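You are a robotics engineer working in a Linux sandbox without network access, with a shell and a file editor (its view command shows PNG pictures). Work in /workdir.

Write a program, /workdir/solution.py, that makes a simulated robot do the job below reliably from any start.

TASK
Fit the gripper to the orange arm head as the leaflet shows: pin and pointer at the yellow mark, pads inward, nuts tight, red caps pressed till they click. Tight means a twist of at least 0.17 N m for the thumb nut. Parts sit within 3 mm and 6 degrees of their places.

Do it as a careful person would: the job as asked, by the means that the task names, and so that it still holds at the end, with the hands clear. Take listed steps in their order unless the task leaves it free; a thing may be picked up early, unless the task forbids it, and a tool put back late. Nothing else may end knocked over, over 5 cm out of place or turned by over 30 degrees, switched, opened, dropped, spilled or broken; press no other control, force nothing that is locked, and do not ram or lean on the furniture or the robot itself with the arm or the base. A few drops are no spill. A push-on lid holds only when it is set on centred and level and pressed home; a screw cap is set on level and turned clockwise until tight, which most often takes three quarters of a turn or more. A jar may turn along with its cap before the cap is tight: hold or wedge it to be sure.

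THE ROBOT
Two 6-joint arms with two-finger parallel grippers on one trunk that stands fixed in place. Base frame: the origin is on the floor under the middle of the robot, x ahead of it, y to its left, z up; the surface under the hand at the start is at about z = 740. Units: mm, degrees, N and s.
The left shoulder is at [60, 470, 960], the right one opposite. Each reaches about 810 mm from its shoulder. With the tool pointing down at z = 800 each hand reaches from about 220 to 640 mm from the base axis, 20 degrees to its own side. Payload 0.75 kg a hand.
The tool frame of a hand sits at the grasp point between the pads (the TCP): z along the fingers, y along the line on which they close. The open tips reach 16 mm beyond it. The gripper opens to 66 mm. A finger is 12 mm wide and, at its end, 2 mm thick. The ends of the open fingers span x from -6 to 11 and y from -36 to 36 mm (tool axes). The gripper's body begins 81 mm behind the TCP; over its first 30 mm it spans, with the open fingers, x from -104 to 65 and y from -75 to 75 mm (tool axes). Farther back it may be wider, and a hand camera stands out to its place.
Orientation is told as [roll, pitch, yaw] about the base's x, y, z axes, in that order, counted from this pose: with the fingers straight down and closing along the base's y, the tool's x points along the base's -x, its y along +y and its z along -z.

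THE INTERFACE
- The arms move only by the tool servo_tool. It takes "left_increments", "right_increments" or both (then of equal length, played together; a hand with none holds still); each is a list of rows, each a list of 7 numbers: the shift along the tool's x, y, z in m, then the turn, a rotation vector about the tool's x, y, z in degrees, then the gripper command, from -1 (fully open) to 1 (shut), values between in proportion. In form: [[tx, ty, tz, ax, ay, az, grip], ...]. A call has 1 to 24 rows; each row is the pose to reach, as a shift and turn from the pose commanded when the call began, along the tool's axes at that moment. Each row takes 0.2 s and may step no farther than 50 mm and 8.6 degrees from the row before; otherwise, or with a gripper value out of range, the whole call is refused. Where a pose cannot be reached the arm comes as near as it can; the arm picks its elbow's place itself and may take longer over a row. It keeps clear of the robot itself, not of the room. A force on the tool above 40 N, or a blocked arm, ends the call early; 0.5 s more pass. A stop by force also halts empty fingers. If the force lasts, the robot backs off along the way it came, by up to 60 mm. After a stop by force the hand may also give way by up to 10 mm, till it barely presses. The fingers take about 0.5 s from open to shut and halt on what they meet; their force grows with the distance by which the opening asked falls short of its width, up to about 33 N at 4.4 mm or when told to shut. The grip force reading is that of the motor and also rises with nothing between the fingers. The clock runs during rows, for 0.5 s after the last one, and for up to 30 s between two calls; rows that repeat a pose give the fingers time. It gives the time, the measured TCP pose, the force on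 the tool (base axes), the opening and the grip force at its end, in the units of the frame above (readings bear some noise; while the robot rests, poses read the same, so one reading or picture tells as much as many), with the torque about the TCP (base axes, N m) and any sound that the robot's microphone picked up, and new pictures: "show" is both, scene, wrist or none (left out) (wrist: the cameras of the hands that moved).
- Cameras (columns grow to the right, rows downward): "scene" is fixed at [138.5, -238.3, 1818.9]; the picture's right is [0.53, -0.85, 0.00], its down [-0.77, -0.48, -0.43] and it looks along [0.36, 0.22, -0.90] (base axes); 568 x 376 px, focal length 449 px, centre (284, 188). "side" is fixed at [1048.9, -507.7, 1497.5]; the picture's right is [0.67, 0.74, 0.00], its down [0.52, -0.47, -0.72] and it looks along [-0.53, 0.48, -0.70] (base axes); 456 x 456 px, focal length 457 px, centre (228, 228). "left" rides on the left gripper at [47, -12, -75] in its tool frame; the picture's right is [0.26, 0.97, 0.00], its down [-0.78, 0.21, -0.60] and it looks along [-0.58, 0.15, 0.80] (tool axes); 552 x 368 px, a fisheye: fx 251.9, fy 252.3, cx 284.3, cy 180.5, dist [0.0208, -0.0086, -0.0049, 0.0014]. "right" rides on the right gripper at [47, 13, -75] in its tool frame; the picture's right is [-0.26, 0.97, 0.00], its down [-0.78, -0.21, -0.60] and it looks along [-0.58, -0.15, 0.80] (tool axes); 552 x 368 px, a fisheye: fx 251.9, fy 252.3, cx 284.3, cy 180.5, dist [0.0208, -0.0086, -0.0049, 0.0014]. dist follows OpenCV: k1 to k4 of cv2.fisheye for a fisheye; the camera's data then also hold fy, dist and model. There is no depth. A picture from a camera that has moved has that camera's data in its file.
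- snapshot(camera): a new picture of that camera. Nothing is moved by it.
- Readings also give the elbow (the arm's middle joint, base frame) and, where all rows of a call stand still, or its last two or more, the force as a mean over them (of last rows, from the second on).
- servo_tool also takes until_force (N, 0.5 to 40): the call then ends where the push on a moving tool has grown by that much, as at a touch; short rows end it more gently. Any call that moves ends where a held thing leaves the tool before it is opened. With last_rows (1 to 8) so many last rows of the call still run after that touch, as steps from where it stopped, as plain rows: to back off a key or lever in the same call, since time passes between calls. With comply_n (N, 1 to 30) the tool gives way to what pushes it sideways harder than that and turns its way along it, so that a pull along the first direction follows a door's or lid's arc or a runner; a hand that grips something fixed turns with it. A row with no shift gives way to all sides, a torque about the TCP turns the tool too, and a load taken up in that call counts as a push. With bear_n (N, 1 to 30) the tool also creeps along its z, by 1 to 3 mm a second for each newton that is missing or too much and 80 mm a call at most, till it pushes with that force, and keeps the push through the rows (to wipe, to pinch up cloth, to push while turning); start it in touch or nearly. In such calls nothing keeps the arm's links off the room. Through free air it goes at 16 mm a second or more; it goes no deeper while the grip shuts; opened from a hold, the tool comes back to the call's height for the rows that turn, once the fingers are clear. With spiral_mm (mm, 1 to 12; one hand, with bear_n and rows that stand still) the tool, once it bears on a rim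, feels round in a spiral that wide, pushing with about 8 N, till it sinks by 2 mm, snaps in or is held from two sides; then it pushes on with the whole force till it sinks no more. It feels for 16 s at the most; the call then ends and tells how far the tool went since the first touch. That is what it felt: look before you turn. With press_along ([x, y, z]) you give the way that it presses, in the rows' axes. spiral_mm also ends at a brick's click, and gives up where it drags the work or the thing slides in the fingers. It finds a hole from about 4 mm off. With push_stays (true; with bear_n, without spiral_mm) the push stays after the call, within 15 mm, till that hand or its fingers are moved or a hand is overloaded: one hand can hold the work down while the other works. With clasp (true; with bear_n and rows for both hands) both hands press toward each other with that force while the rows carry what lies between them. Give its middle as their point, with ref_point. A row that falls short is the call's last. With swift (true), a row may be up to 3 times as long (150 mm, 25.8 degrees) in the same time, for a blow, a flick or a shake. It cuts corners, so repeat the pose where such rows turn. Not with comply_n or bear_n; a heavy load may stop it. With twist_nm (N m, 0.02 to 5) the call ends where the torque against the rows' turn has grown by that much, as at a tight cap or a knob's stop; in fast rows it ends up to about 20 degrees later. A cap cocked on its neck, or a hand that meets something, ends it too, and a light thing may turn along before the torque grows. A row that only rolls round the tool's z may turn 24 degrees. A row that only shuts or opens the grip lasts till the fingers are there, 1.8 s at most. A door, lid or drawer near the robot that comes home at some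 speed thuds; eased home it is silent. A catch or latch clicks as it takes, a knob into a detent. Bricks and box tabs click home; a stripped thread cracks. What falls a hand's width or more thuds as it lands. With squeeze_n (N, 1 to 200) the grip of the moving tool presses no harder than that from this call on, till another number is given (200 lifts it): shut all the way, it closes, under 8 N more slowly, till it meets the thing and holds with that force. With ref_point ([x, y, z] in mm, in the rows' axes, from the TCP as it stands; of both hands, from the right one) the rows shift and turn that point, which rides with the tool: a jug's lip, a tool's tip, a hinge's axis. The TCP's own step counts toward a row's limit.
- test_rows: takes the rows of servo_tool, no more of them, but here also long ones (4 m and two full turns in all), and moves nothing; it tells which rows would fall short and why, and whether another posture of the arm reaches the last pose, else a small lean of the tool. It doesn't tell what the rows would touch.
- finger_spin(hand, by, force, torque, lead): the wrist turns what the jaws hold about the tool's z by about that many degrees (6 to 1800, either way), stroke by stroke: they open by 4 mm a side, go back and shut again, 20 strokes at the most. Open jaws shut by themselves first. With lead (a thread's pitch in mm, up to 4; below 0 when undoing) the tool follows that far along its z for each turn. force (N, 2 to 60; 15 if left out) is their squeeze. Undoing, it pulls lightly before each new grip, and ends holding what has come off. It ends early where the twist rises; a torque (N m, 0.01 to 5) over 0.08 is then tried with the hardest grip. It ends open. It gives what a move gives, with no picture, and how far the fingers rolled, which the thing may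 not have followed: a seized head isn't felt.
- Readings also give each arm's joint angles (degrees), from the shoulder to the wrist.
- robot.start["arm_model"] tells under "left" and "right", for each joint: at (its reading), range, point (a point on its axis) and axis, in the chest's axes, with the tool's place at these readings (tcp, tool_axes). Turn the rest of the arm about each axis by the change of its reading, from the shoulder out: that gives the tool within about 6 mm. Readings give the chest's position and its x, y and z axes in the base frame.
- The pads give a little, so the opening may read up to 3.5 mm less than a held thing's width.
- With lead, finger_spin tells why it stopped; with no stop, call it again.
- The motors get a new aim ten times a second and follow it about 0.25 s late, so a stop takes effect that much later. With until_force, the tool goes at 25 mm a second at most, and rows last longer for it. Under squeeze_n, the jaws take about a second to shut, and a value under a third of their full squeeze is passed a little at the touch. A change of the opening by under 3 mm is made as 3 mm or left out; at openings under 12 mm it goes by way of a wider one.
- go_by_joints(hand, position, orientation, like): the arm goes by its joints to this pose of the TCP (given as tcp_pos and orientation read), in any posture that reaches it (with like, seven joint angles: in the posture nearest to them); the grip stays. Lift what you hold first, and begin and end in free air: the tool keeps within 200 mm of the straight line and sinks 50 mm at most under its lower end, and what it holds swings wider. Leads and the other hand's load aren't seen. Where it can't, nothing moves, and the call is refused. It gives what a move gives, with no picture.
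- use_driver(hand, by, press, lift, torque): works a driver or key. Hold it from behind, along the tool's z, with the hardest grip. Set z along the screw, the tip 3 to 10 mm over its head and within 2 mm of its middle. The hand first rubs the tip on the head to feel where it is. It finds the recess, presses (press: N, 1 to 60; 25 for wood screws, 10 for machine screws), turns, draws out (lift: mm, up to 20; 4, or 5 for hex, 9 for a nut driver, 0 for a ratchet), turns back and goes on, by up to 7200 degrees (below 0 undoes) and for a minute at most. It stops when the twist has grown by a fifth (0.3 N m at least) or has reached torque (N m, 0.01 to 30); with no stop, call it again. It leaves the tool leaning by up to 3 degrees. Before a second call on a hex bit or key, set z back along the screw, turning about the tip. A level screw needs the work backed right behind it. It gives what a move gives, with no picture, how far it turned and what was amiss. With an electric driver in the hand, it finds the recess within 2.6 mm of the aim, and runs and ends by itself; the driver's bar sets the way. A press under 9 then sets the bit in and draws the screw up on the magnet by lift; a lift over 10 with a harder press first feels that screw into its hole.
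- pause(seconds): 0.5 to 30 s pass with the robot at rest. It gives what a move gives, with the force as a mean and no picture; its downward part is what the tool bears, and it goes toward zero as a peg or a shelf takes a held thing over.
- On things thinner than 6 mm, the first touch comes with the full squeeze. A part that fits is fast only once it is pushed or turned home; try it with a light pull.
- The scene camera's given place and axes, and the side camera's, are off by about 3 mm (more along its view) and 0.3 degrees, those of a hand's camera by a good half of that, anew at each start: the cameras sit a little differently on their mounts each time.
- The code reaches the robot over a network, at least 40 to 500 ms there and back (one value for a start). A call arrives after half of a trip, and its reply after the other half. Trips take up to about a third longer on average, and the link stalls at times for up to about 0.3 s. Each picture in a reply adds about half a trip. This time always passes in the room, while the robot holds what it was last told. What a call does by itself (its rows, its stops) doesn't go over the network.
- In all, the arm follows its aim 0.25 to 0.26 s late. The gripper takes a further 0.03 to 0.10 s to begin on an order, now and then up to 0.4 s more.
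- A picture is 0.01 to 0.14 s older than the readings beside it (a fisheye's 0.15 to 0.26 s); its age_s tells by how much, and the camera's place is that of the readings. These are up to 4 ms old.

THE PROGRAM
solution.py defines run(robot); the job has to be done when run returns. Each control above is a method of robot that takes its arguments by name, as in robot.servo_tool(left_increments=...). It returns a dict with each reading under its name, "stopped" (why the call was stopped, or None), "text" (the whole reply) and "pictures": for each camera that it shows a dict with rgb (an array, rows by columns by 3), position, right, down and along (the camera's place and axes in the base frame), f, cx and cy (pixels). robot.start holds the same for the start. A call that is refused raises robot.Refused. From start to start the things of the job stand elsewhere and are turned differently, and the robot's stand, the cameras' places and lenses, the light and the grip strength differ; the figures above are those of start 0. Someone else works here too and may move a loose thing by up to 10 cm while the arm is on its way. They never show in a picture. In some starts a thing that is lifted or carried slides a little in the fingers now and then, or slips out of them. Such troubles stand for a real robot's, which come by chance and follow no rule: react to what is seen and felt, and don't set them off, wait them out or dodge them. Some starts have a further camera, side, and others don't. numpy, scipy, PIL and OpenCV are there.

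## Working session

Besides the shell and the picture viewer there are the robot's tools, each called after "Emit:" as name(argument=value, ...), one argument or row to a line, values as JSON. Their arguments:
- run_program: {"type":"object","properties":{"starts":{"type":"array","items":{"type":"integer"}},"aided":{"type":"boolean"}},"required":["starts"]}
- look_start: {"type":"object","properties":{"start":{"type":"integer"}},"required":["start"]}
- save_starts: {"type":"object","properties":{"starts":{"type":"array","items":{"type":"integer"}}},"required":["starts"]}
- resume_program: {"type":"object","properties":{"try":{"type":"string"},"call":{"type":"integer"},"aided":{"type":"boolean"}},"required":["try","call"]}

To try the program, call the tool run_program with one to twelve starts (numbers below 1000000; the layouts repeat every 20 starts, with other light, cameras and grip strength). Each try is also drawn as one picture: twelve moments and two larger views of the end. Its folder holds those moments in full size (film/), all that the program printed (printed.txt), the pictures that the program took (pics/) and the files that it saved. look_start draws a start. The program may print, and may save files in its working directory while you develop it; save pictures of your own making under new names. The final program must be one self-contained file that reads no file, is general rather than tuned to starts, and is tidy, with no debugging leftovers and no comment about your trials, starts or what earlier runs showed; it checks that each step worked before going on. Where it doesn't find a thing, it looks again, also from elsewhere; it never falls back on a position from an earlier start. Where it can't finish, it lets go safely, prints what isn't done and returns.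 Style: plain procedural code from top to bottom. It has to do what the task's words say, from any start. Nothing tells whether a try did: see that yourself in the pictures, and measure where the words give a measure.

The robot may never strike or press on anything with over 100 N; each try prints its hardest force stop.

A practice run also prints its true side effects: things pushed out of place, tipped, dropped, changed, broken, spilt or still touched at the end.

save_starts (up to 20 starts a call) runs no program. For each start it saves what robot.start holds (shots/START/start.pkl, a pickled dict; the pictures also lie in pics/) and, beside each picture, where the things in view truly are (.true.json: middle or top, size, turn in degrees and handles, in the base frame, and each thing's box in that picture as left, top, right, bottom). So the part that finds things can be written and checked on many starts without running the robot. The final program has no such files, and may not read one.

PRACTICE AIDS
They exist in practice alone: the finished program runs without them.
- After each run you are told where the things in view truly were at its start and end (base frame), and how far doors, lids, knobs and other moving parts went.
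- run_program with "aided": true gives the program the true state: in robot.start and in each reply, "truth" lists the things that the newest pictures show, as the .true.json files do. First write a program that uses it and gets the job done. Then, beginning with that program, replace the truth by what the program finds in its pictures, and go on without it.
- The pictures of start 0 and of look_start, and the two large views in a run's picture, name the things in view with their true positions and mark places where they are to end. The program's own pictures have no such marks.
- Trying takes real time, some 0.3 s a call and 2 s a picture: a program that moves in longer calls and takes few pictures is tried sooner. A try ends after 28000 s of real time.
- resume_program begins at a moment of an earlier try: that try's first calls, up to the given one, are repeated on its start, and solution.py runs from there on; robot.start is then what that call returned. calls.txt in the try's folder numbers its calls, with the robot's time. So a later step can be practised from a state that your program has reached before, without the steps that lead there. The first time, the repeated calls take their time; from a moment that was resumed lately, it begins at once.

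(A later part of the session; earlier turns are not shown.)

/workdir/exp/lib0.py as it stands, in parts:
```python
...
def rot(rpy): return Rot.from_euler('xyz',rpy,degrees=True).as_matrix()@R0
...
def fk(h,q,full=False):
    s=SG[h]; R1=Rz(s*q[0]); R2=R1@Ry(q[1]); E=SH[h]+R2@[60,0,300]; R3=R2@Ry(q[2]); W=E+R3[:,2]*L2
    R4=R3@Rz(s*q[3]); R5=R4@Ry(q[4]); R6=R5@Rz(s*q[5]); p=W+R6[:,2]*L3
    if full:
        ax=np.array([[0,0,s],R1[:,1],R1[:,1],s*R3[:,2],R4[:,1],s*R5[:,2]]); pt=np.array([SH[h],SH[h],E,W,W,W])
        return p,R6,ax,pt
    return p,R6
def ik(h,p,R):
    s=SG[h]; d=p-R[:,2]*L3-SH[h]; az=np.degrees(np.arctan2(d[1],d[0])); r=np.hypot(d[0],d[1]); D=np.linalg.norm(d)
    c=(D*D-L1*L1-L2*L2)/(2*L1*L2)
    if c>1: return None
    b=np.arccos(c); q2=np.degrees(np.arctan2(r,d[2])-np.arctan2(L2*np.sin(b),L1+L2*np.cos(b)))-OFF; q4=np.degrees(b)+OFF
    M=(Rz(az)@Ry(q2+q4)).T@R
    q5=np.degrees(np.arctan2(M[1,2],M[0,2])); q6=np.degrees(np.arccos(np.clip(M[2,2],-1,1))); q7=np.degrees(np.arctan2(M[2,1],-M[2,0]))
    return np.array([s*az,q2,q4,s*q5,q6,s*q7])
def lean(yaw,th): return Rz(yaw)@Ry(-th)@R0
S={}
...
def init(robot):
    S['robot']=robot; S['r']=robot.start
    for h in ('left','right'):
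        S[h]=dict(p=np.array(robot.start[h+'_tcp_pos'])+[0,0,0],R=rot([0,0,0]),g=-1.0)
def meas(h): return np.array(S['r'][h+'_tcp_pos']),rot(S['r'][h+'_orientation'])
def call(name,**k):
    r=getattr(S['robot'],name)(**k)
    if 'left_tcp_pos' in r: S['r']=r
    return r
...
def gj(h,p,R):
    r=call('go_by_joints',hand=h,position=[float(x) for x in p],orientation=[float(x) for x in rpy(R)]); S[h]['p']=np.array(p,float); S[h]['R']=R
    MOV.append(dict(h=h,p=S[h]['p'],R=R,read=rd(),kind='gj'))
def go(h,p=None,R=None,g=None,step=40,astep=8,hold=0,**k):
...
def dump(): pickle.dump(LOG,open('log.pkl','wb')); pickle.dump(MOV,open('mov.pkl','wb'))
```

View /workdir/view/a.png

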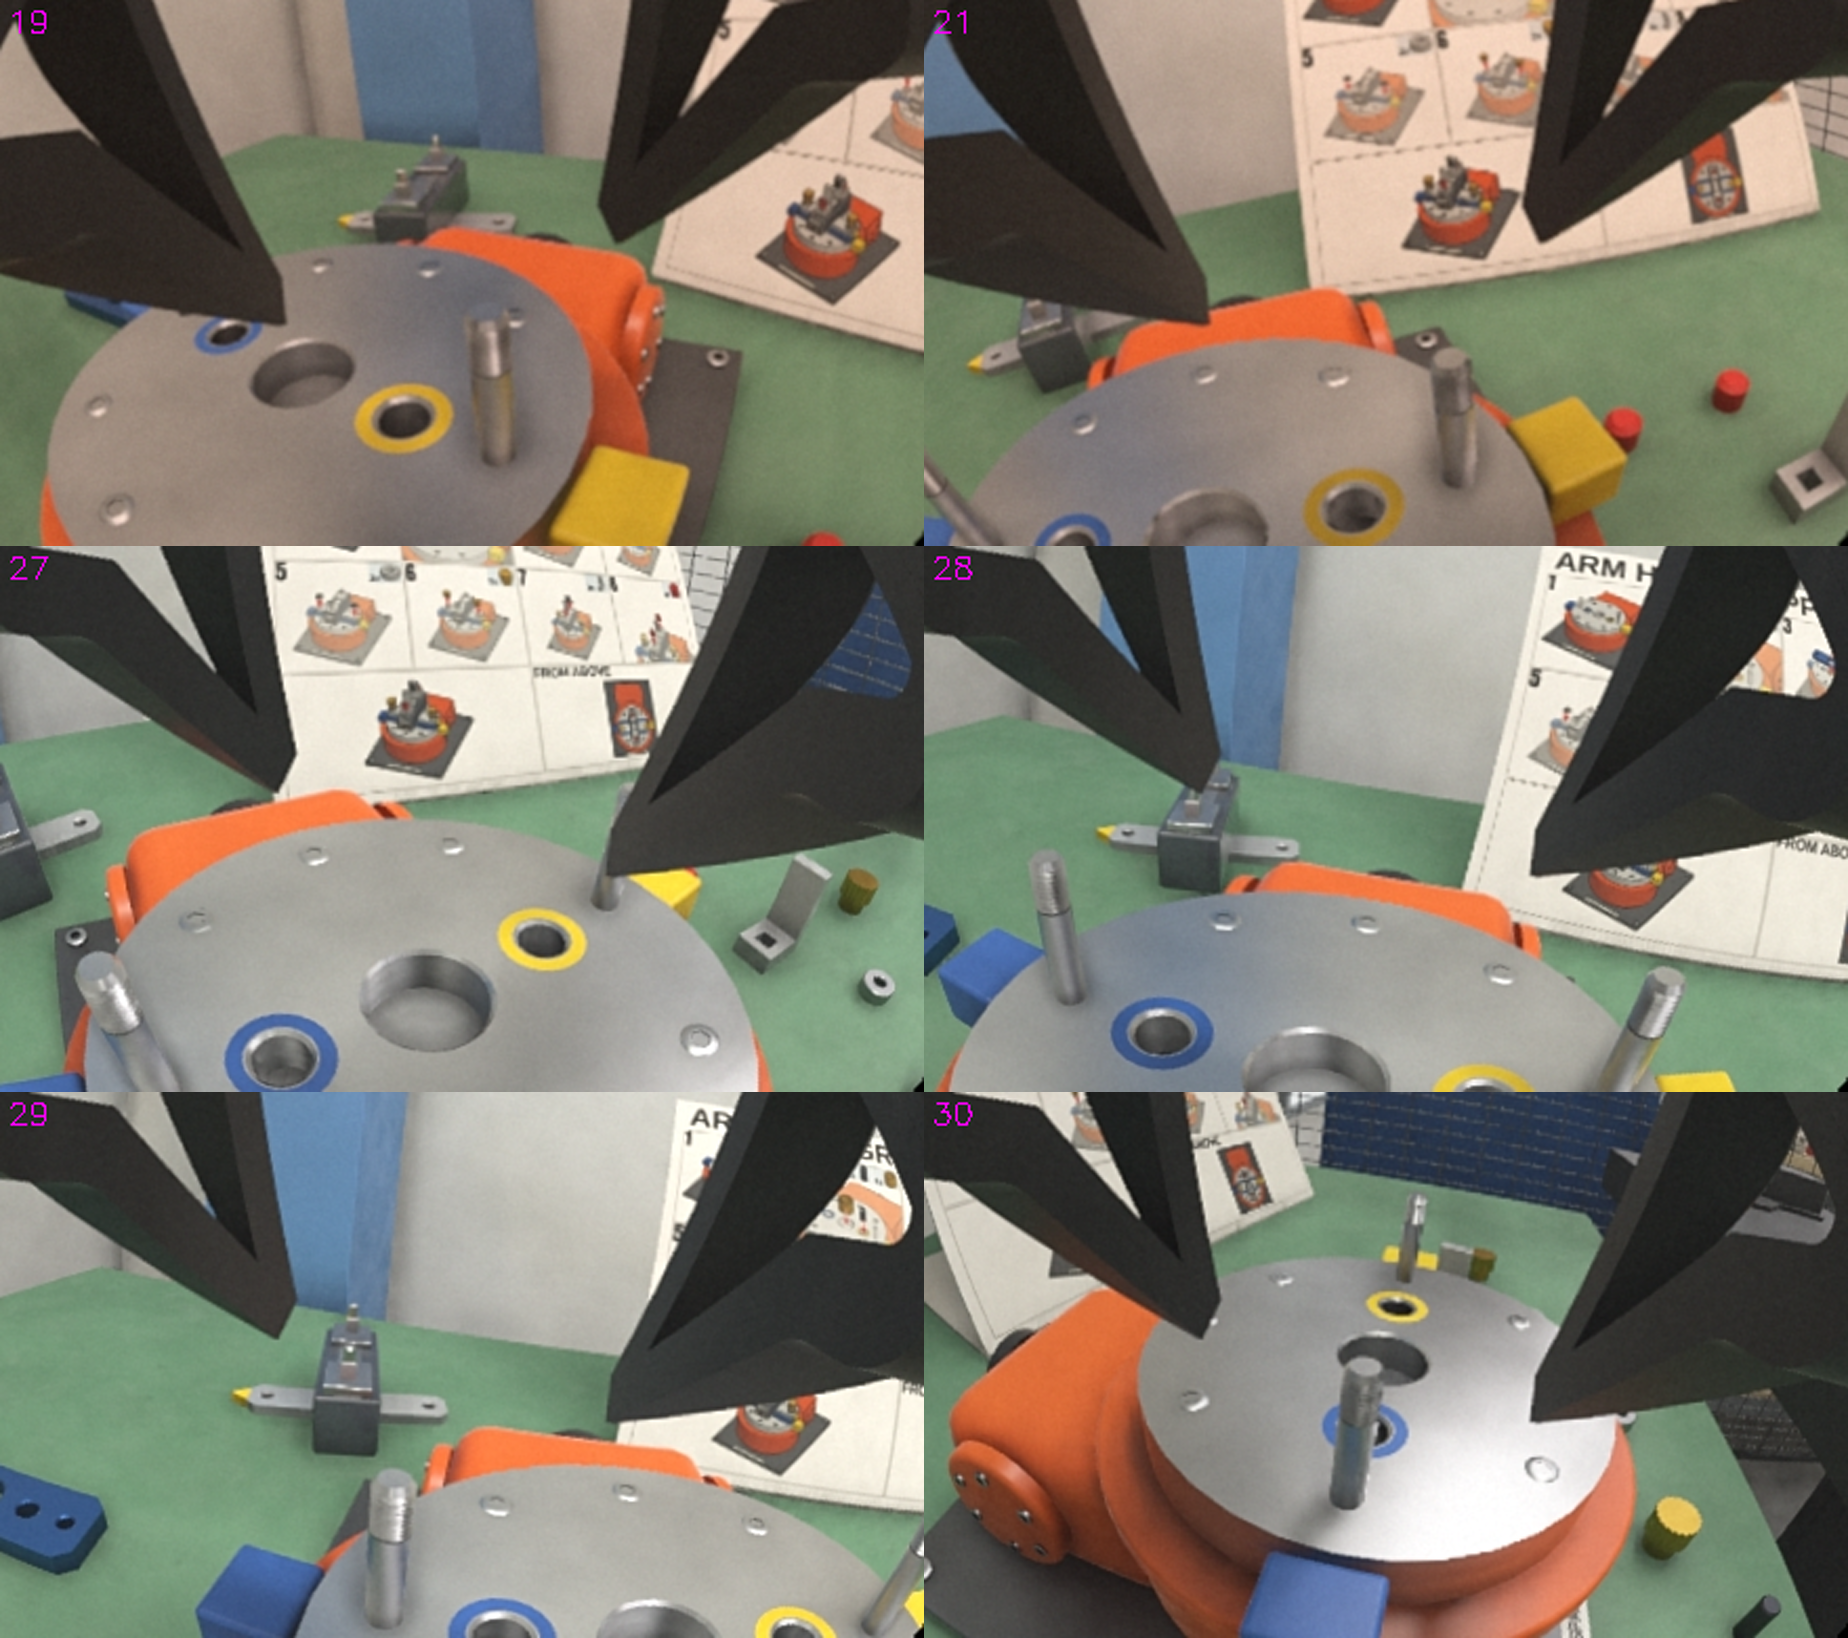

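View /workdir/view/b.png

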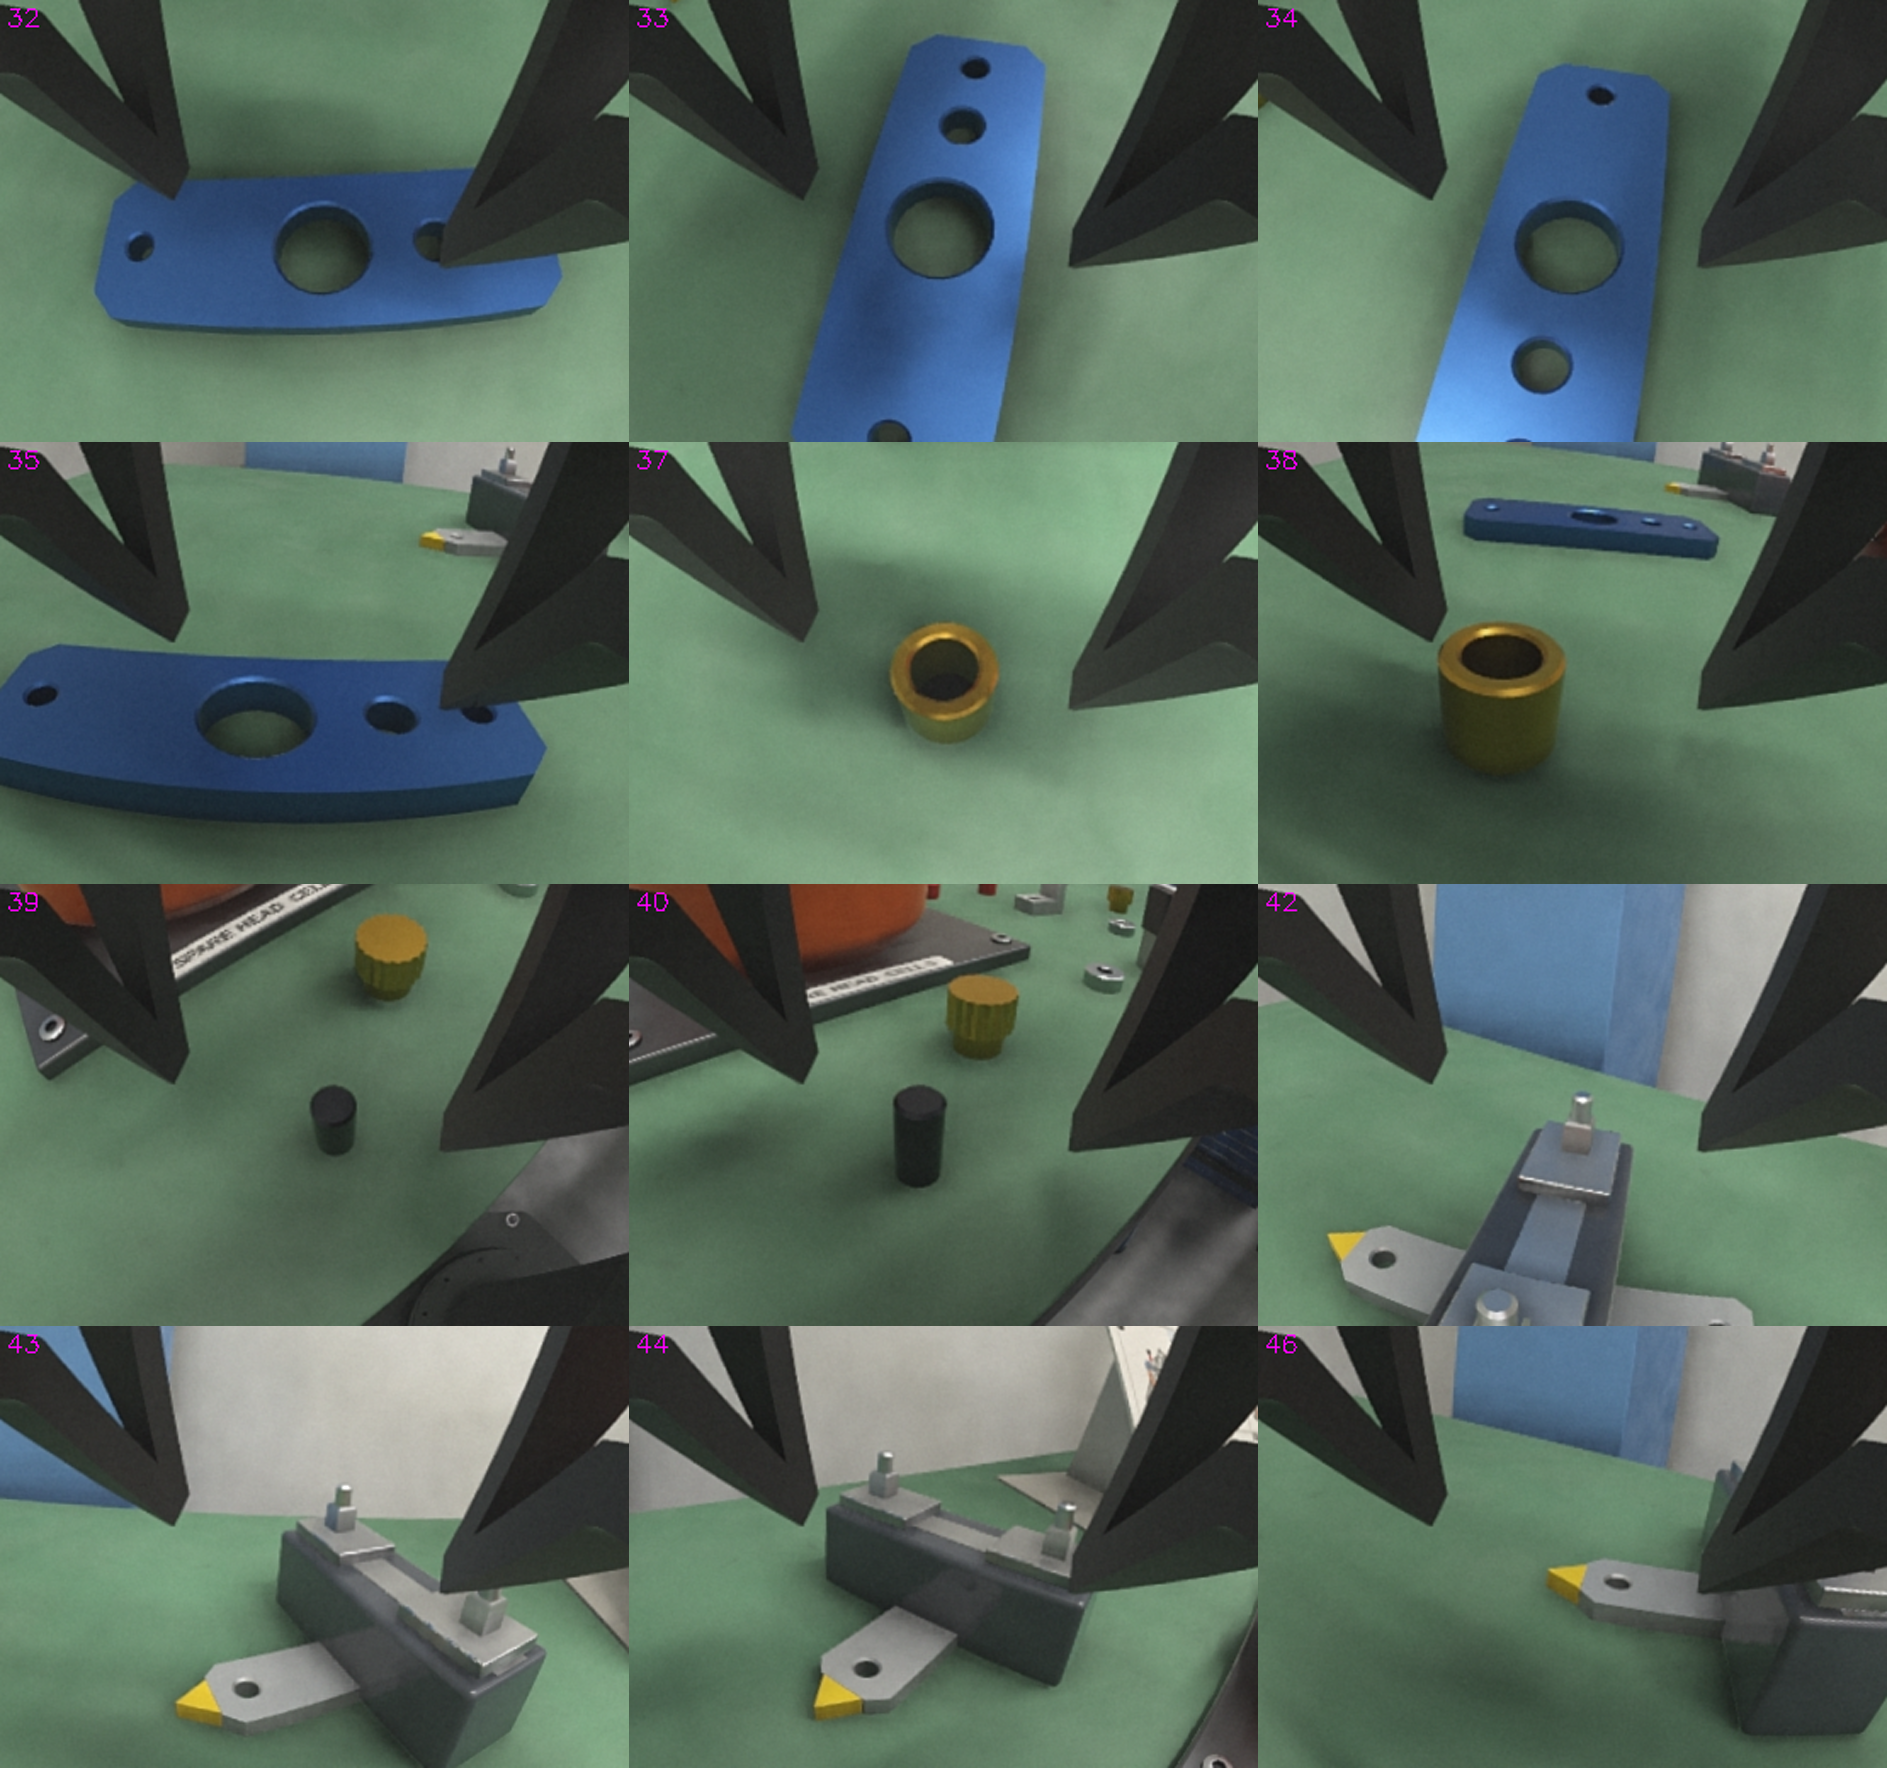

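```bash
cd /workdir; cat > an1.py <<'E'
exec(open('exp/lib0.py').read())
np.set_printoptions(precision=2,suppress=True,linewidth=200)
M=pickle.load(open('runs/004_start5/mov.pkl','rb'))
E=[];T=[];Q=[];C=[]
for m in M[-60:]:
    h=m['h']; r=m['read']; qc=ik(h,m['p'],m['R']); q=ik(h,np.array(r[h+'_tcp_pos']),rot(r[h+'_orientation']))
    qj=np.array(r[h+'_joint angles'])[[0,1,3,4,5,6]]
    p,R,ax,pt=fk(h,q,True); F=np.array(r[h+'_ft_force']); Tq=np.array(r[h+'_torque'])
    tau=np.cross(ax,(p-pt)/1000)@F+ax@Tq
    if Q: print('dcmd',qc-C[-1],'dq',q-Q[-1],'err',qc-q,'tau',tau)
    E.append(qc-q);T.append(tau);Q.append(q);C.append(qc)
E=np.array(E);T=np.array(T)
for j in range(6):
    a=np.polyfit(E[:,j],T[:,j],1); print(j,a,np.std(T[:,j]-np.polyval(a,E[:,j])),E[:,j].min(),E[:,j].max())
E
python3 an1.py
```

```text
dcmd [ 0.46 -0.34 -0.7  -0.32  0.07 -1.2 ] dq [ 0.37 -0.33  0.15 -0.1  -0.43 -0.99] err [ 0.35 -0.59 -1.14  0.22  1.28 -0.83] tau [-0.53  1.31  0.5  -0.1  -0.11  0.08]
dcmd [-0.21 -0.54 -0.29 -0.22 -0.12  0.41] dq [-0.01 -0.44 -0.27 -0.21  0.09 -0.14] err [ 0.15 -0.69 -1.16  0.21  1.07 -0.28] tau [-0.3   1.63  1.23 -0.13  0.27 -0.04]
dcmd [-0.13  0.87 -0.2   0.27  0.51  0.17] dq [ 0.01 -0.07  0.01 -0.04  0.36  0.31] err [ 0.01  0.25 -1.38  0.52  1.23 -0.42] tau [ 0.55  1.05  1.49  0.07  0.63 -0.07]
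dcmd [-0.93 -1.09 -0.38  0.31 -1.25 -0.16] dq [-0.62 -0.62 -0.04  0.55 -1.42 -0.07] err [-0.3  -0.23 -1.71  0.29  1.39 -0.52] tau [ 0.22  0.98  0.53  0.02  0.08 -0.03]
dcmd [ 0.26  0.28  0.32 -0.15  0.18  0.28] dq [-0.06  0.05 -0.25  0.02  0.3  -0.07] err [ 0.02 -0.   -1.14  0.12  1.28 -0.17] tau [-0.34  0.42  0.23 -0.06  0.06  0.05]
dcmd [ 0.4  -0.07  0.49  0.28  0.33  0.12] dq [-0.01 -0.09  0.11  0.18  0.49 -0.04] err [ 0.43  0.02 -0.76  0.22  1.12 -0.01] tau [ 0.19 -0.14 -0.32 -0.03 -0.22 -0.08]
dcmd [ 1.77  2.54  2.25  1.53  0.54 -1.41] dq [ 2.01  1.74  1.98  1.21  0.15 -0.57] err [ 0.18  0.82 -0.5   0.54  1.51 -0.86] tau [ 0.01 -1.07 -1.01  0.02 -0.3   0.  ]
dcmd [-0.34  0.47 -1.91  0.12  0.52  1.16] dq [-0.03  0.72 -1.4   0.25  0.89  0.4 ] err [-0.12  0.58 -1.    0.41  1.13 -0.1 ] tau [ 0.2   0.33  1.96 -0.07  1.21 -0.09]
dcmd [-0.4  -0.5  -0.21 -0.03 -0.2   0.16] dq [-0.16  0.   -0.2   0.02 -0.31  0.3 ] err [-0.36  0.08 -1.02  0.36  1.25 -0.24] tau [ 0.55  0.65  1.03  0.11  0.52 -0.03]
dcmd [-0.5   1.59  1.65  0.39 -2.71  0.12] dq [-0.54  0.94  0.9   0.48 -2.63  0.02] err [-0.32  0.73 -0.27  0.27  1.17 -0.14] tau [ 0.08 -0.86 -0.76 -0.05 -0.2  -0.06]
dcmd [ 1.12 -1.37  1.92 -2.03 -0.32  1.16] dq [ 0.35  0.06  1.79 -1.98 -0.32  1.1 ] err [ 0.45 -0.7  -0.15  0.22  1.17 -0.09] tau [-0.29  0.19 -1.41 -0.07 -0.95 -0.01]
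dcmd [-0.25  2.05 -0.42 -0.8   0.09 -1.51] dq [ 0.06  0.68  0.05 -0.73  0.25 -0.79] err [ 0.14  0.67 -0.62  0.15  1.02 -0.81] tau [ 0.31 -0.25  0.35  0.17  0.36  0.07]
dcmd [ 0.5  -0.07  0.99 -0.79  2.55 -0.24] dq [ 0.27  0.11  0.4  -0.93  2.05 -0.31] err [ 0.36  0.49 -0.03  0.3   1.52 -0.74] tau [-0.4  -1.09 -0.95 -0.05 -0.29  0.07]
dcmd [ 0.43 -0.97 -1.13  0.4   0.53  0.23] dq [ 0.53 -0.03 -0.29  0.05  0.93  0.08] err [ 0.26 -0.44 -0.87  0.65  1.12 -0.58] tau [ 0.47  0.9   0.95  0.08  0.3  -0.06]
dcmd [-2.05 -2.24  0.07  1.38 -0.29 -1.18] dq [-1.62 -2.11 -0.07  1.75 -0.54 -1.3 ] err [-0.18 -0.57 -0.73  0.28  1.37 -0.46] tau [-0.18  0.42 -1.02  0.01 -0.79  0.06]
dcmd [ 1.01 -1.65 -1.41  0.66 -2.73  0.81] dq [ 0.53 -1.58 -0.94  0.79 -2.36  0.21] err [ 0.31 -0.64 -1.2   0.15  0.99  0.14] tau [-0.02  1.08  0.63 -0.11  0.12 -0.09]
dcmd [-0.11  0.13 -0.03  0.62 -0.4   1.89] dq [ 0.03 -0.12 -0.14  0.3  -0.27  2.05] err [ 0.17 -0.39 -1.09  0.47  0.86 -0.03] tau [ 0.03  1.05  1.16 -0.07  0.49 -0.06]
dcmd [-0.07  0.36 -0.03 -0.18  0.76 -0.18] dq [ 0.01 -0.03 -0.08  0.16  0.21  0.09] err [ 0.09 -0.   -1.04  0.13  1.41 -0.3 ] tau [ 0.08  0.83  0.84 -0.02  0.28 -0.  ]
dcmd [-0.23 -0.03 -0.54 -0.25  0.33 -0.37] dq [ 0.02  0.01 -0.39 -0.25  0.48  0.11] err [-0.16 -0.05 -1.19  0.13  1.26 -0.77] tau [-0.31  1.53  1.66 -0.08  0.6   0.03]
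dcmd [-0.68  0.26  0.03  0.41  0.37  0.43] dq [-0.51  0.01 -0.16  0.25  0.56 -0.16] err [-0.32  0.2  -1.    0.29  1.07 -0.18] tau [-0.3   0.77  1.26 -0.08  0.61  0.02]
dcmd [ 0.55 -1.11  0.46 -0.16  0.51  0.01] dq [-0.03 -0.15 -0.07 -0.13  0.22  0.07] err [ 0.26 -0.75 -0.47  0.26  1.36 -0.23] tau [ 0.84  0.35 -1.32  0.26 -1.02 -0.02]
dcmd [-0.05  0.36 -0.32 -0.68  0.18 -0.34] dq [ 0.01 -0.06  0.07 -0.41  0.39  0.01] err [ 0.2  -0.33 -0.85 -0.01  1.15 -0.58] tau [-0.47 -0.28 -0.65 -0.05 -0.33  0.07]
dcmd [-0.18  0.24 -0.35 -0.27  0.16 -0.41] dq [ 0.01  0.02 -0.06 -0.92  0.13  0.06] err [ 0.01 -0.11 -1.14  0.64  1.19 -1.04] tau [0.13 1.05 1.17 0.09 0.43 0.06]
dcmd [-0.02  0.16 -0.35 -0.59  0.23 -0.09] dq [ 0.03  0.03 -0.15 -0.18  0.12 -0.32] err [-0.04  0.01 -1.34  0.23  1.31 -0.8 ] tau [-0.48  1.27  1.68 -0.08  0.75  0.07]
dcmd [-0.13  0.51 -0.05  0.02 -0.21  0.32] dq [-0.02 -0.01 -0.05  0.02 -0.14 -0.03] err [-0.15  0.53 -1.34  0.24  1.23 -0.46] tau [0.5  0.37 1.24 0.18 0.76 0.03]
dcmd [ 0.4   0.58 -0.01  0.46  0.31  0.23] dq [ 0.04  0.26  0.05  0.06 -0.    0.09] err [ 0.22  0.85 -1.4   0.64  1.54 -0.31] tau [ 0.08  0.35  1.84 -0.05  1.13 -0.05]
dcmd [-1.9   1.16 -2.35 -0.38 -0.18 -1.37] dq [-1.35  1.26 -2.56 -0.17  0.5  -0.75] err [-0.34  0.76 -1.19  0.44  0.87 -0.93] tau [-0.37  0.85  2.03  0.    1.15  0.11]
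dcmd [ 0.98 -0.54 -0.08  0.61 -0.47  1.82] dq [ 0.17  0.05 -0.22  0.74 -0.81  0.97] err [ 0.48  0.16 -1.05  0.31  1.2  -0.07] tau [-0.86  0.61  0.46 -0.37  0.16 -0.1 ]
dcmd [-0.19 -1.17 -0.2   0.41  0.17 -0.35] dq [ 0.11 -0.35 -0.04  0.19  0.09  0.26] err [ 0.18 -0.65 -1.21  0.53  1.28 -0.69] tau [ 0.04  1.39  0.5   0.03 -0.07 -0.01]
dcmd [ 0.91 -0.6   0.2  -0.45  0.45 -0.47] dq [ 0.73 -0.63 -0.01  0.    0.75 -0.51] err [ 0.35 -0.62 -1.    0.07  0.98 -0.65] tau [-0.23  1.2   0.78 -0.03  0.1   0.05]
dcmd [-0.9   0.52  0.86 -0.37  0.15 -0.69] dq [-0.27  0.06  0.32 -0.2  -0.17 -0.95] err [-0.28 -0.15 -0.45 -0.1   1.31 -0.39] tau [-0.17 -0.51 -1.68  0.03 -0.94  0.07]
dcmd [-0.01  0.33  0.31  0.41 -0.12  0.21] dq [-0.09 -0.01  0.44  0.2  -0.12 -0.03] err [-0.2   0.19 -0.59  0.12  1.31 -0.15] tau [ 0.29  0.46  0.25  0.01 -0.02 -0.05]
dcmd [ 0.77 -0.02 -0.45 -1.18  3.74 -0.04] dq [ 0.25 -0.04  0.07 -1.22  3.52  0.07] err [ 0.32  0.21 -1.11  0.17  1.53 -0.25] tau [-0.14  0.35  0.64 -0.05  0.29 -0.03]
dcmd [-2.49 -0.79  1.13 -0.5   0.95  1.26] dq [-2.08 -0.03  0.42 -0.25  1.2   0.82] err [-0.09 -0.55 -0.4  -0.08  1.28  0.19] tau [ 0.15 -0.01 -1.66  0.09 -1.2  -0.02]
dcmd [ 0.19 -0.35 -0.26 -0.54 -0.27  0.6 ] dq [-0.   -0.44  0.16 -0.82 -0.33  1.07] err [ 0.1  -0.46 -0.82  0.2   1.34 -0.28] tau [ 0.14  0.1  -1.47  0.02 -1.02 -0.03]
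dcmd [-0.24 -0.37 -0.74 -0.17 -2.37 -0.88] dq [-0.03 -0.3  -0.22 -0.12 -1.8  -0.29] err [-0.11 -0.54 -1.35  0.14  0.76 -0.87] tau [-0.13  1.26  1.03  0.01  0.29  0.07]
dcmd [ 0.27  0.72  0.04  1.22 -0.25 -0.33] dq [-0.02 -0.05 -0.22  0.92 -0.91 -0.48] err [ 0.18  0.23 -1.08  0.45  1.42 -0.72] tau [ 0.01  0.15 -0.16 -0.   -0.11 -0.  ]
dcmd [ 3.45 -0.24 -1.19  0.34 -0.34  1.21] dq [ 3.49 -0.01 -0.77  0.6  -0.1   0.55] err [ 0.14  0.01 -1.5   0.19  1.17 -0.06] tau [ 0.03  1.08  1.23 -0.09  0.5  -0.07]
dcmd [ 0.66  1.22 -0.28  0.23 -1.22  2.5 ] dq [ 0.58  0.34 -0.19 -0.05 -1.29  2.76] err [ 0.22  0.89 -1.6   0.47  1.24 -0.32] tau [-0.39  0.43  1.74 -0.12  1.08 -0.03]
dcmd [-0.58 -0.14  0.36 -0.08  0.02 -0.66] dq [ 0.03  0.06 -0.11  0.04  0.05 -0.09] err [-0.38  0.69 -1.12  0.35  1.2  -0.89] tau [0.44 0.15 0.84 0.21 0.5  0.08]
dcmd [-0.54 -1.72 -0.49  3.31  1.26 -1.62] dq [-0.52 -0.34 -0.34  3.1   1.26 -1.68] err [-0.41 -0.69 -1.27  0.56  1.2  -0.83] tau [0.11 1.5  0.91 0.05 0.12 0.07]
dcmd [-0.48  0.13  0.6  -0.65 -0.39 -0.61] dq [-0.47 -0.15  0.01 -0.31 -0.43 -0.45] err [-0.42 -0.41 -0.69  0.21  1.24 -0.99] tau [-0.15 -0.25 -1.59  0.1  -0.98  0.09]
dcmd [ 0.43 -0.15  0.22 -1.16 -3.68 -0.1 ] dq [-0.05 -0.02  0.04 -1.12 -3.29 -0.45] err [ 0.06 -0.54 -0.52  0.16  0.85 -0.63] tau [ 0.13  0.18 -1.14  0.07 -0.77  0.01]
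dcmd [-0.42  0.13  0.31 -0.15  0.34 -0.5 ] dq [-0.09 -0.02  0.42  0.   -0.18 -0.81] err [-0.26 -0.39 -0.63  0.01  1.37 -0.33] tau [-0.45 -0.2  -1.64 -0.05 -1.06  0.06]
dcmd [ 0.79 -0.85  1.05 -0.62  0.87 -1.63] dq [ 0.05 -0.66  0.83 -0.63  1.14 -1.22] err [ 0.47 -0.58 -0.4   0.03  1.1  -0.74] tau [ 0.18  0.28 -1.23  0.16 -0.96  0.06]
dcmd [ 0.72  1.92  0.93  0.53 -4.19  0.52] dq [ 0.86  0.44  1.13  0.2  -4.37 -0.05] err [ 0.33  0.9  -0.6   0.35  1.27 -0.16] tau [ 0.1  -0.88 -0.9  -0.08 -0.31 -0.12]
dcmd [-0.6  -0.67  0.05  0.25  0.86 -0.45] dq [-0.01  0.18  0.02  0.56  0.93 -0.32] err [-0.25  0.05 -0.57  0.04  1.19 -0.29] tau [ 0.28 -0.21 -0.21  0.09 -0.1   0.04]
dcmd [-0.06  0.    0.18 -0.26  0.84  0.14] dq [-0.04 -0.07  0.33 -0.61  0.32  0.22] err [-0.27  0.13 -0.73  0.38  1.72 -0.37] tau [ 0.03 -0.02 -1.08  0.01 -0.75 -0.01]
dcmd [-0.16  0.29 -0.18 -0.47  0.89  0.36] dq [ 0.    0.01 -0.02 -0.57  1.38  0.22] err [-0.43  0.41 -0.89  0.48  1.23 -0.23] tau [ 0.09 -0.09  0.59 -0.    0.4  -0.06]
dcmd [-0.4   0.67 -0.48 -0.07  0.3   0.45] dq [-0.47  0.34 -0.03 -0.06  0.19  0.52] err [-0.35  0.74 -1.34  0.47  1.34 -0.3 ] tau [ 0.33  0.07  1.67  0.08  1.09 -0.01]
dcmd [-0.05 -0.02  0.14 -0.21  0.66 -0.21] dq [-0.02  0.08 -0.16 -0.05  0.87  0.02] err [-0.38  0.64 -1.04  0.31  1.13 -0.52] tau [ 0.12  0.61  1.76  0.03  0.94 -0.01]
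dcmd [ 0.07 -0.31 -0.17 -0.05  0.75  0.1 ] dq [ 0.03  0.03 -0.08 -0.17  0.24  0.14] err [-0.34  0.31 -1.13  0.43  1.64 -0.56] tau [-0.02  0.41  0.71 -0.03  0.32 -0.03]
dcmd [-0.47  0.06  0.07  0.25  0.44 -0.28] dq [-0.54 -0.06  0.04  0.46  0.73 -0.25] err [-0.27  0.42 -1.11  0.22  1.34 -0.59] tau [ 0.49  0.25  1.08  0.13  0.62 -0.01]
dcmd [ 0.92 -0.11 -0.38  0.6   0.2  -0.1 ] dq [ 0.21 -0.01 -0.21  0.41  0.34 -0.07] err [ 0.44  0.32 -1.28  0.41  1.2  -0.62] tau [-0.35  0.28  1.26 -0.13  0.78  0.  ]
dcmd [-0.11  0.31 -0.14  0.14  0.37  0.03] dq [ 0.06  0.05 -0.29  0.21  0.45 -0.08] err [ 0.27  0.57 -1.12  0.34  1.12 -0.52] tau [0.06 0.17 1.26 0.02 0.79 0.01]
dcmd [-0.66 -0.44  0.22 -0.61 -0.27  0.5 ] dq [-0.16 -0.01 -0.11 -0.08 -0.27 -0.  ] err [-0.23  0.15 -0.78 -0.19  1.13 -0.01] tau [ 0.33 -0.17 -0.32  0.16 -0.12  0.02]
dcmd [-0.32  0.5   0.8  -0.71 -0.14  0.47] dq [-0.24 -0.    0.33 -1.13 -0.17  0.62] err [-0.31  0.65 -0.32  0.23  1.16 -0.16] tau [ 0.37 -0.76 -0.64  0.12 -0.17 -0.02]
dcmd [ 0.81  0.31  1.35 -1.33 -1.58 -1.14] dq [ 0.11  0.38  1.21 -1.24 -1.34 -0.37] err [ 0.38  0.58 -0.17  0.14  0.92 -0.93] tau [ 0.05 -1.3  -1.17  0.08 -0.32  0.05]
dcmd [-1.17 -0.61 -1.48 -0.5  -0.7   0.57] dq [-0.4  -0.02 -0.21 -0.8  -1.01  0.22] err [-0.4  -0.01 -1.44  0.44  1.23 -0.57] tau [ 0.08  0.58  1.16  0.02  0.65 -0.03]
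0 [-0.3   0.02] 0.30603548088081867 -0.42786045821616625 0.4788158843301886
1 [-0.63  0.38] 0.6019167703743153 -0.7546647432608466 0.8993425941989273
2 [-2.33 -1.87] 0.657746416358652 -1.7107309136235074 -0.028173107168328215
3 [-0.05  0.02] 0.10031902105075546 -0.1904531744842255 0.6515564580195673
4 [-0.34  0.49] 0.6342138254816714 0.7593977328161117 1.715880956324341
5 [-0.13 -0.05] 0.039353467538054555 -1.037680419876084 0.18614387557033574
```

```bash
cd /workdir; cat > exp/e3.py <<'E'
np.set_printoptions(precision=2,suppress=True,linewidth=200)
def state(h):
    p,R=meas(h); return ik(h,p,R)
def run(robot):
    init(robot); h='left'
    gj(h,[440,120,950],lean(-45,20)); q0=ik(h,S[h]['p'],S[h]['R']); print(q0)
    def pr(tag):
        print(tag,'cmd',ik(h,S[h]['p'],S[h]['R'])-q0,'q',state(h)-q0,'p',meas(h)[0],'F',S['r'][h+'_ft_force'],S['r'][h+'_torque'],S['r']['time'])
    pr('gj')
    for i in range(6): go(h); pr('zero')
    for i in range(3): call('pause',seconds=5); pr('pause')
    for j in (0,1,2,3,4):
        q=q0.copy()
        for s in [1]*6+[-1]*9+[1]*3:
            q[j]+=s*0.25; go(h,*fk(h,q)); pr('j%d'%j)
    for k in range(2):
        for i in range(8): go(h,S[h]['p']+[0,0,-3],step=1); pr('down')
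        for i in range(8): go(h,S[h]['p']+[0,0,3],step=3); pr('up')
    dump()
E
cat exp/lib0.py exp/e3.py > solution.py
```

```text
(no output)
```

Emit:
run_program(
  starts=[5],
)

```text
start 5: the program ran to its end; ended at 142 s after 132 calls; force stops 0; side effects: none; picture: runs/005_start5/film.png
truly, at the start (base frame, mm): centring ring middle [315.0, 367.0, 752.0], turned 114.0 degrees; index pin middle [257.0, 107.0, 752.0], turned 90.0 degrees; adaptor plate middle [485.0, 360.0, 746.0], turned -78.0 degrees; gripper body middle [696.0, 226.0, 774.0], turned 107.0 degrees; thick washer middle [295.0, -47.0, 744.0], turned -173.0 degrees; gripper finger middle [413.0, -146.0, 767.0], turned -11.0 degrees; thick washer middle [342.0, -161.0, 744.0], turned -170.0 degrees; gripper finger middle [281.0, -107.0, 767.0], turned 148.0 degrees; thumb nut middle [292.0, 52.0, 752.0], turned 19.0 degrees; lock cap middle [493.0, -87.0, 748.0], turned -23.0 degrees; thumb nut middle [383.0, -234.0, 752.0], turned -101.0 degrees; lock cap middle [482.0, -149.0, 748.0], turned 173.0 degrees; leaflet middle [722.0, -199.0, 873.0], turned -104.0 degrees
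truly, at the end (base frame, mm): centring ring middle [315.0, 367.0, 752.0], turned 114.0 degrees; index pin middle [257.0, 107.0, 752.0], turned 90.0 degrees; adaptor plate middle [485.0, 360.0, 746.0], turned -78.0 degrees; gripper body middle [696.0, 226.0, 774.0], turned 107.0 degrees; thick washer middle [295.0, -47.0, 744.0], turned -173.0 degrees; gripper finger middle [413.0, -146.0, 767.0], turned -11.0 degrees; thick washer middle [342.0, -161.0, 744.0], turned -170.0 degrees; gripper finger middle [281.0, -107.0, 767.0], turned 148.0 degrees; thumb nut middle [292.0, 52.0, 752.0], turned 19.0 degrees; lock cap middle [493.0, -87.0, 748.0], turned -23.0 degrees; thumb nut middle [383.0, -234.0, 752.0], turned -101.0 degrees; lock cap middle [482.0, -149.0, 748.0], turned 173.0 degrees; leaflet middle [722.0, -199.0, 873.0], turned -104.0 degrees
123.2 927.4] F [0.3, 0.2, -3.8] [-0.05, -0.03, 0.03] 124.3
down cmd [ 0.    0.16  0.34  0.01 -0.51 -0.01] q [ 0.    1.77  0.97  0.13 -0.32  0.17] p [436.6 122.6 928.6] F [1.7, -1.5, -2.4] [0.02, 0.03, 0.02] 125.6
down cmd [ 0.    0.33  0.68  0.02 -1.01 -0.03] q [-0.03  1.67  1.09  0.18 -0.95  0.11] p [437.8 121.7 929.4] F [3.0, -2.2, -0.9] [0.0, 0.03, 0.02] 126.8
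down cmd [ 0.    0.51  1.01  0.02 -1.51 -0.04] q [-0.04  1.73  1.03  0.21 -1.26  0.07] p [438.8 120.9 929.5] F [2.8, -2.4, -0.2] [0.05, 0.03, 0.02] 128.2
down cmd [ 0.    0.68  1.33  0.03 -2.01 -0.05] q [-0.05  1.7   1.53  0.23 -1.92  0.04] p [438.6 121.1 927.5] F [3.1, -1.5, 1.6] [0.08, 0.08, 0.0] 129.5
down cmd [ 0.    0.86  1.65  0.04 -2.51 -0.06] q [-0.08  1.7   1.76  0.26 -2.25 -0.  ] p [438.7 121.3 926.5] F [0.9, -2.0, 2.0] [0.05, 0.02, 0.05] 130.8
down cmd [ 0.    1.05  1.96  0.05 -3.01 -0.08] q [-0.03  1.69  1.96  0.13 -2.75  0.12] p [439.1 120.8 925.9] F [1.2, -1.6, 1.9] [0.05, 0.05, 0.02] 132.1
down cmd [ 0.    1.24  2.26  0.06 -3.5  -0.09] q [-0.02  1.7   2.38  0.15 -3.38  0.1 ] p [439.  120.8 924. ] F [-0.4, -0.4, 2.0] [0.02, 0.06, -0.01] 133.4
down cmd [ 0.    1.44  2.56  0.06 -4.   -0.1 ] q [-0.02  1.88  2.63  0.16 -3.8   0.09] p [439.  120.8 921.4] F [0.5, -0.8, 1.3] [0.06, 0.05, 0.03] 134.7
up cmd [ 0.    1.24  2.26  0.06 -3.5  -0.09] q [ 0.01  1.9   2.65  0.14 -3.65  0.13] p [438.4 121.1 920.9] F [0.0, 0.3, 0.3] [-0.02, -0.06, 0.0] 135.6
up cmd [ 0.    1.05  1.96  0.05 -3.01 -0.08] q [-0.07  1.92  2.58  0.26 -3.09 -0.01] p [437.5 122.3 920.5] F [-2.0, 1.7, 0.3] [0.01, -0.04, 0.0] 136.6
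up cmd [ 0.    0.86  1.65  0.04 -2.51 -0.06] q [-0.02  1.91  2.57  0.2  -2.57  0.07] p [436.1 123.2 920.1] F [-2.8, 1.5, -1.3] [-0.05, -0.05, 0.01] 137.5
up cmd [ 0.    0.68  1.33  0.03 -2.01 -0.05] q [-0.    1.91  2.28  0.18 -2.08  0.11] p [435.9 123.2 921.3] F [-2.1, 3.0, -0.8] [-0.04, -0.04, 0.0] 138.4
up cmd [ 0.    0.51  1.01  0.02 -1.51 -0.04] q [ 0.    1.91  2.14  0.16 -1.74  0.13] p [435.6 123.5 921.8] F [-1.1, 1.3, -2.3] [0.01, -0.05, -0.01] 139.3
up cmd [ 0.    0.33  0.68  0.02 -1.01 -0.03] q [ 0.01  1.84  1.87  0.14 -1.19  0.16] p [435.3 123.7 923.5] F [-1.1, 1.4, -1.7] [-0.03, -0.04, 0.01] 140.2
up cmd [ 0.    0.16  0.34  0.01 -0.51 -0.01] q [-0.    1.83  1.42  0.13 -0.63  0.16] p [435.7 123.5 925.7] F [-0.7, 0.6, -1.0] [-0.02, -0.02, 0.02] 141.1
up cmd [ 0.  0.  0.  0. -0. -0.] q [-0.    1.8   1.09  0.11 -0.19  0.18] p [435.8 123.4 927.4] F [-0.5, -0.6, -2.5] [-0.05, -0.03, 0.05] 142.0
```

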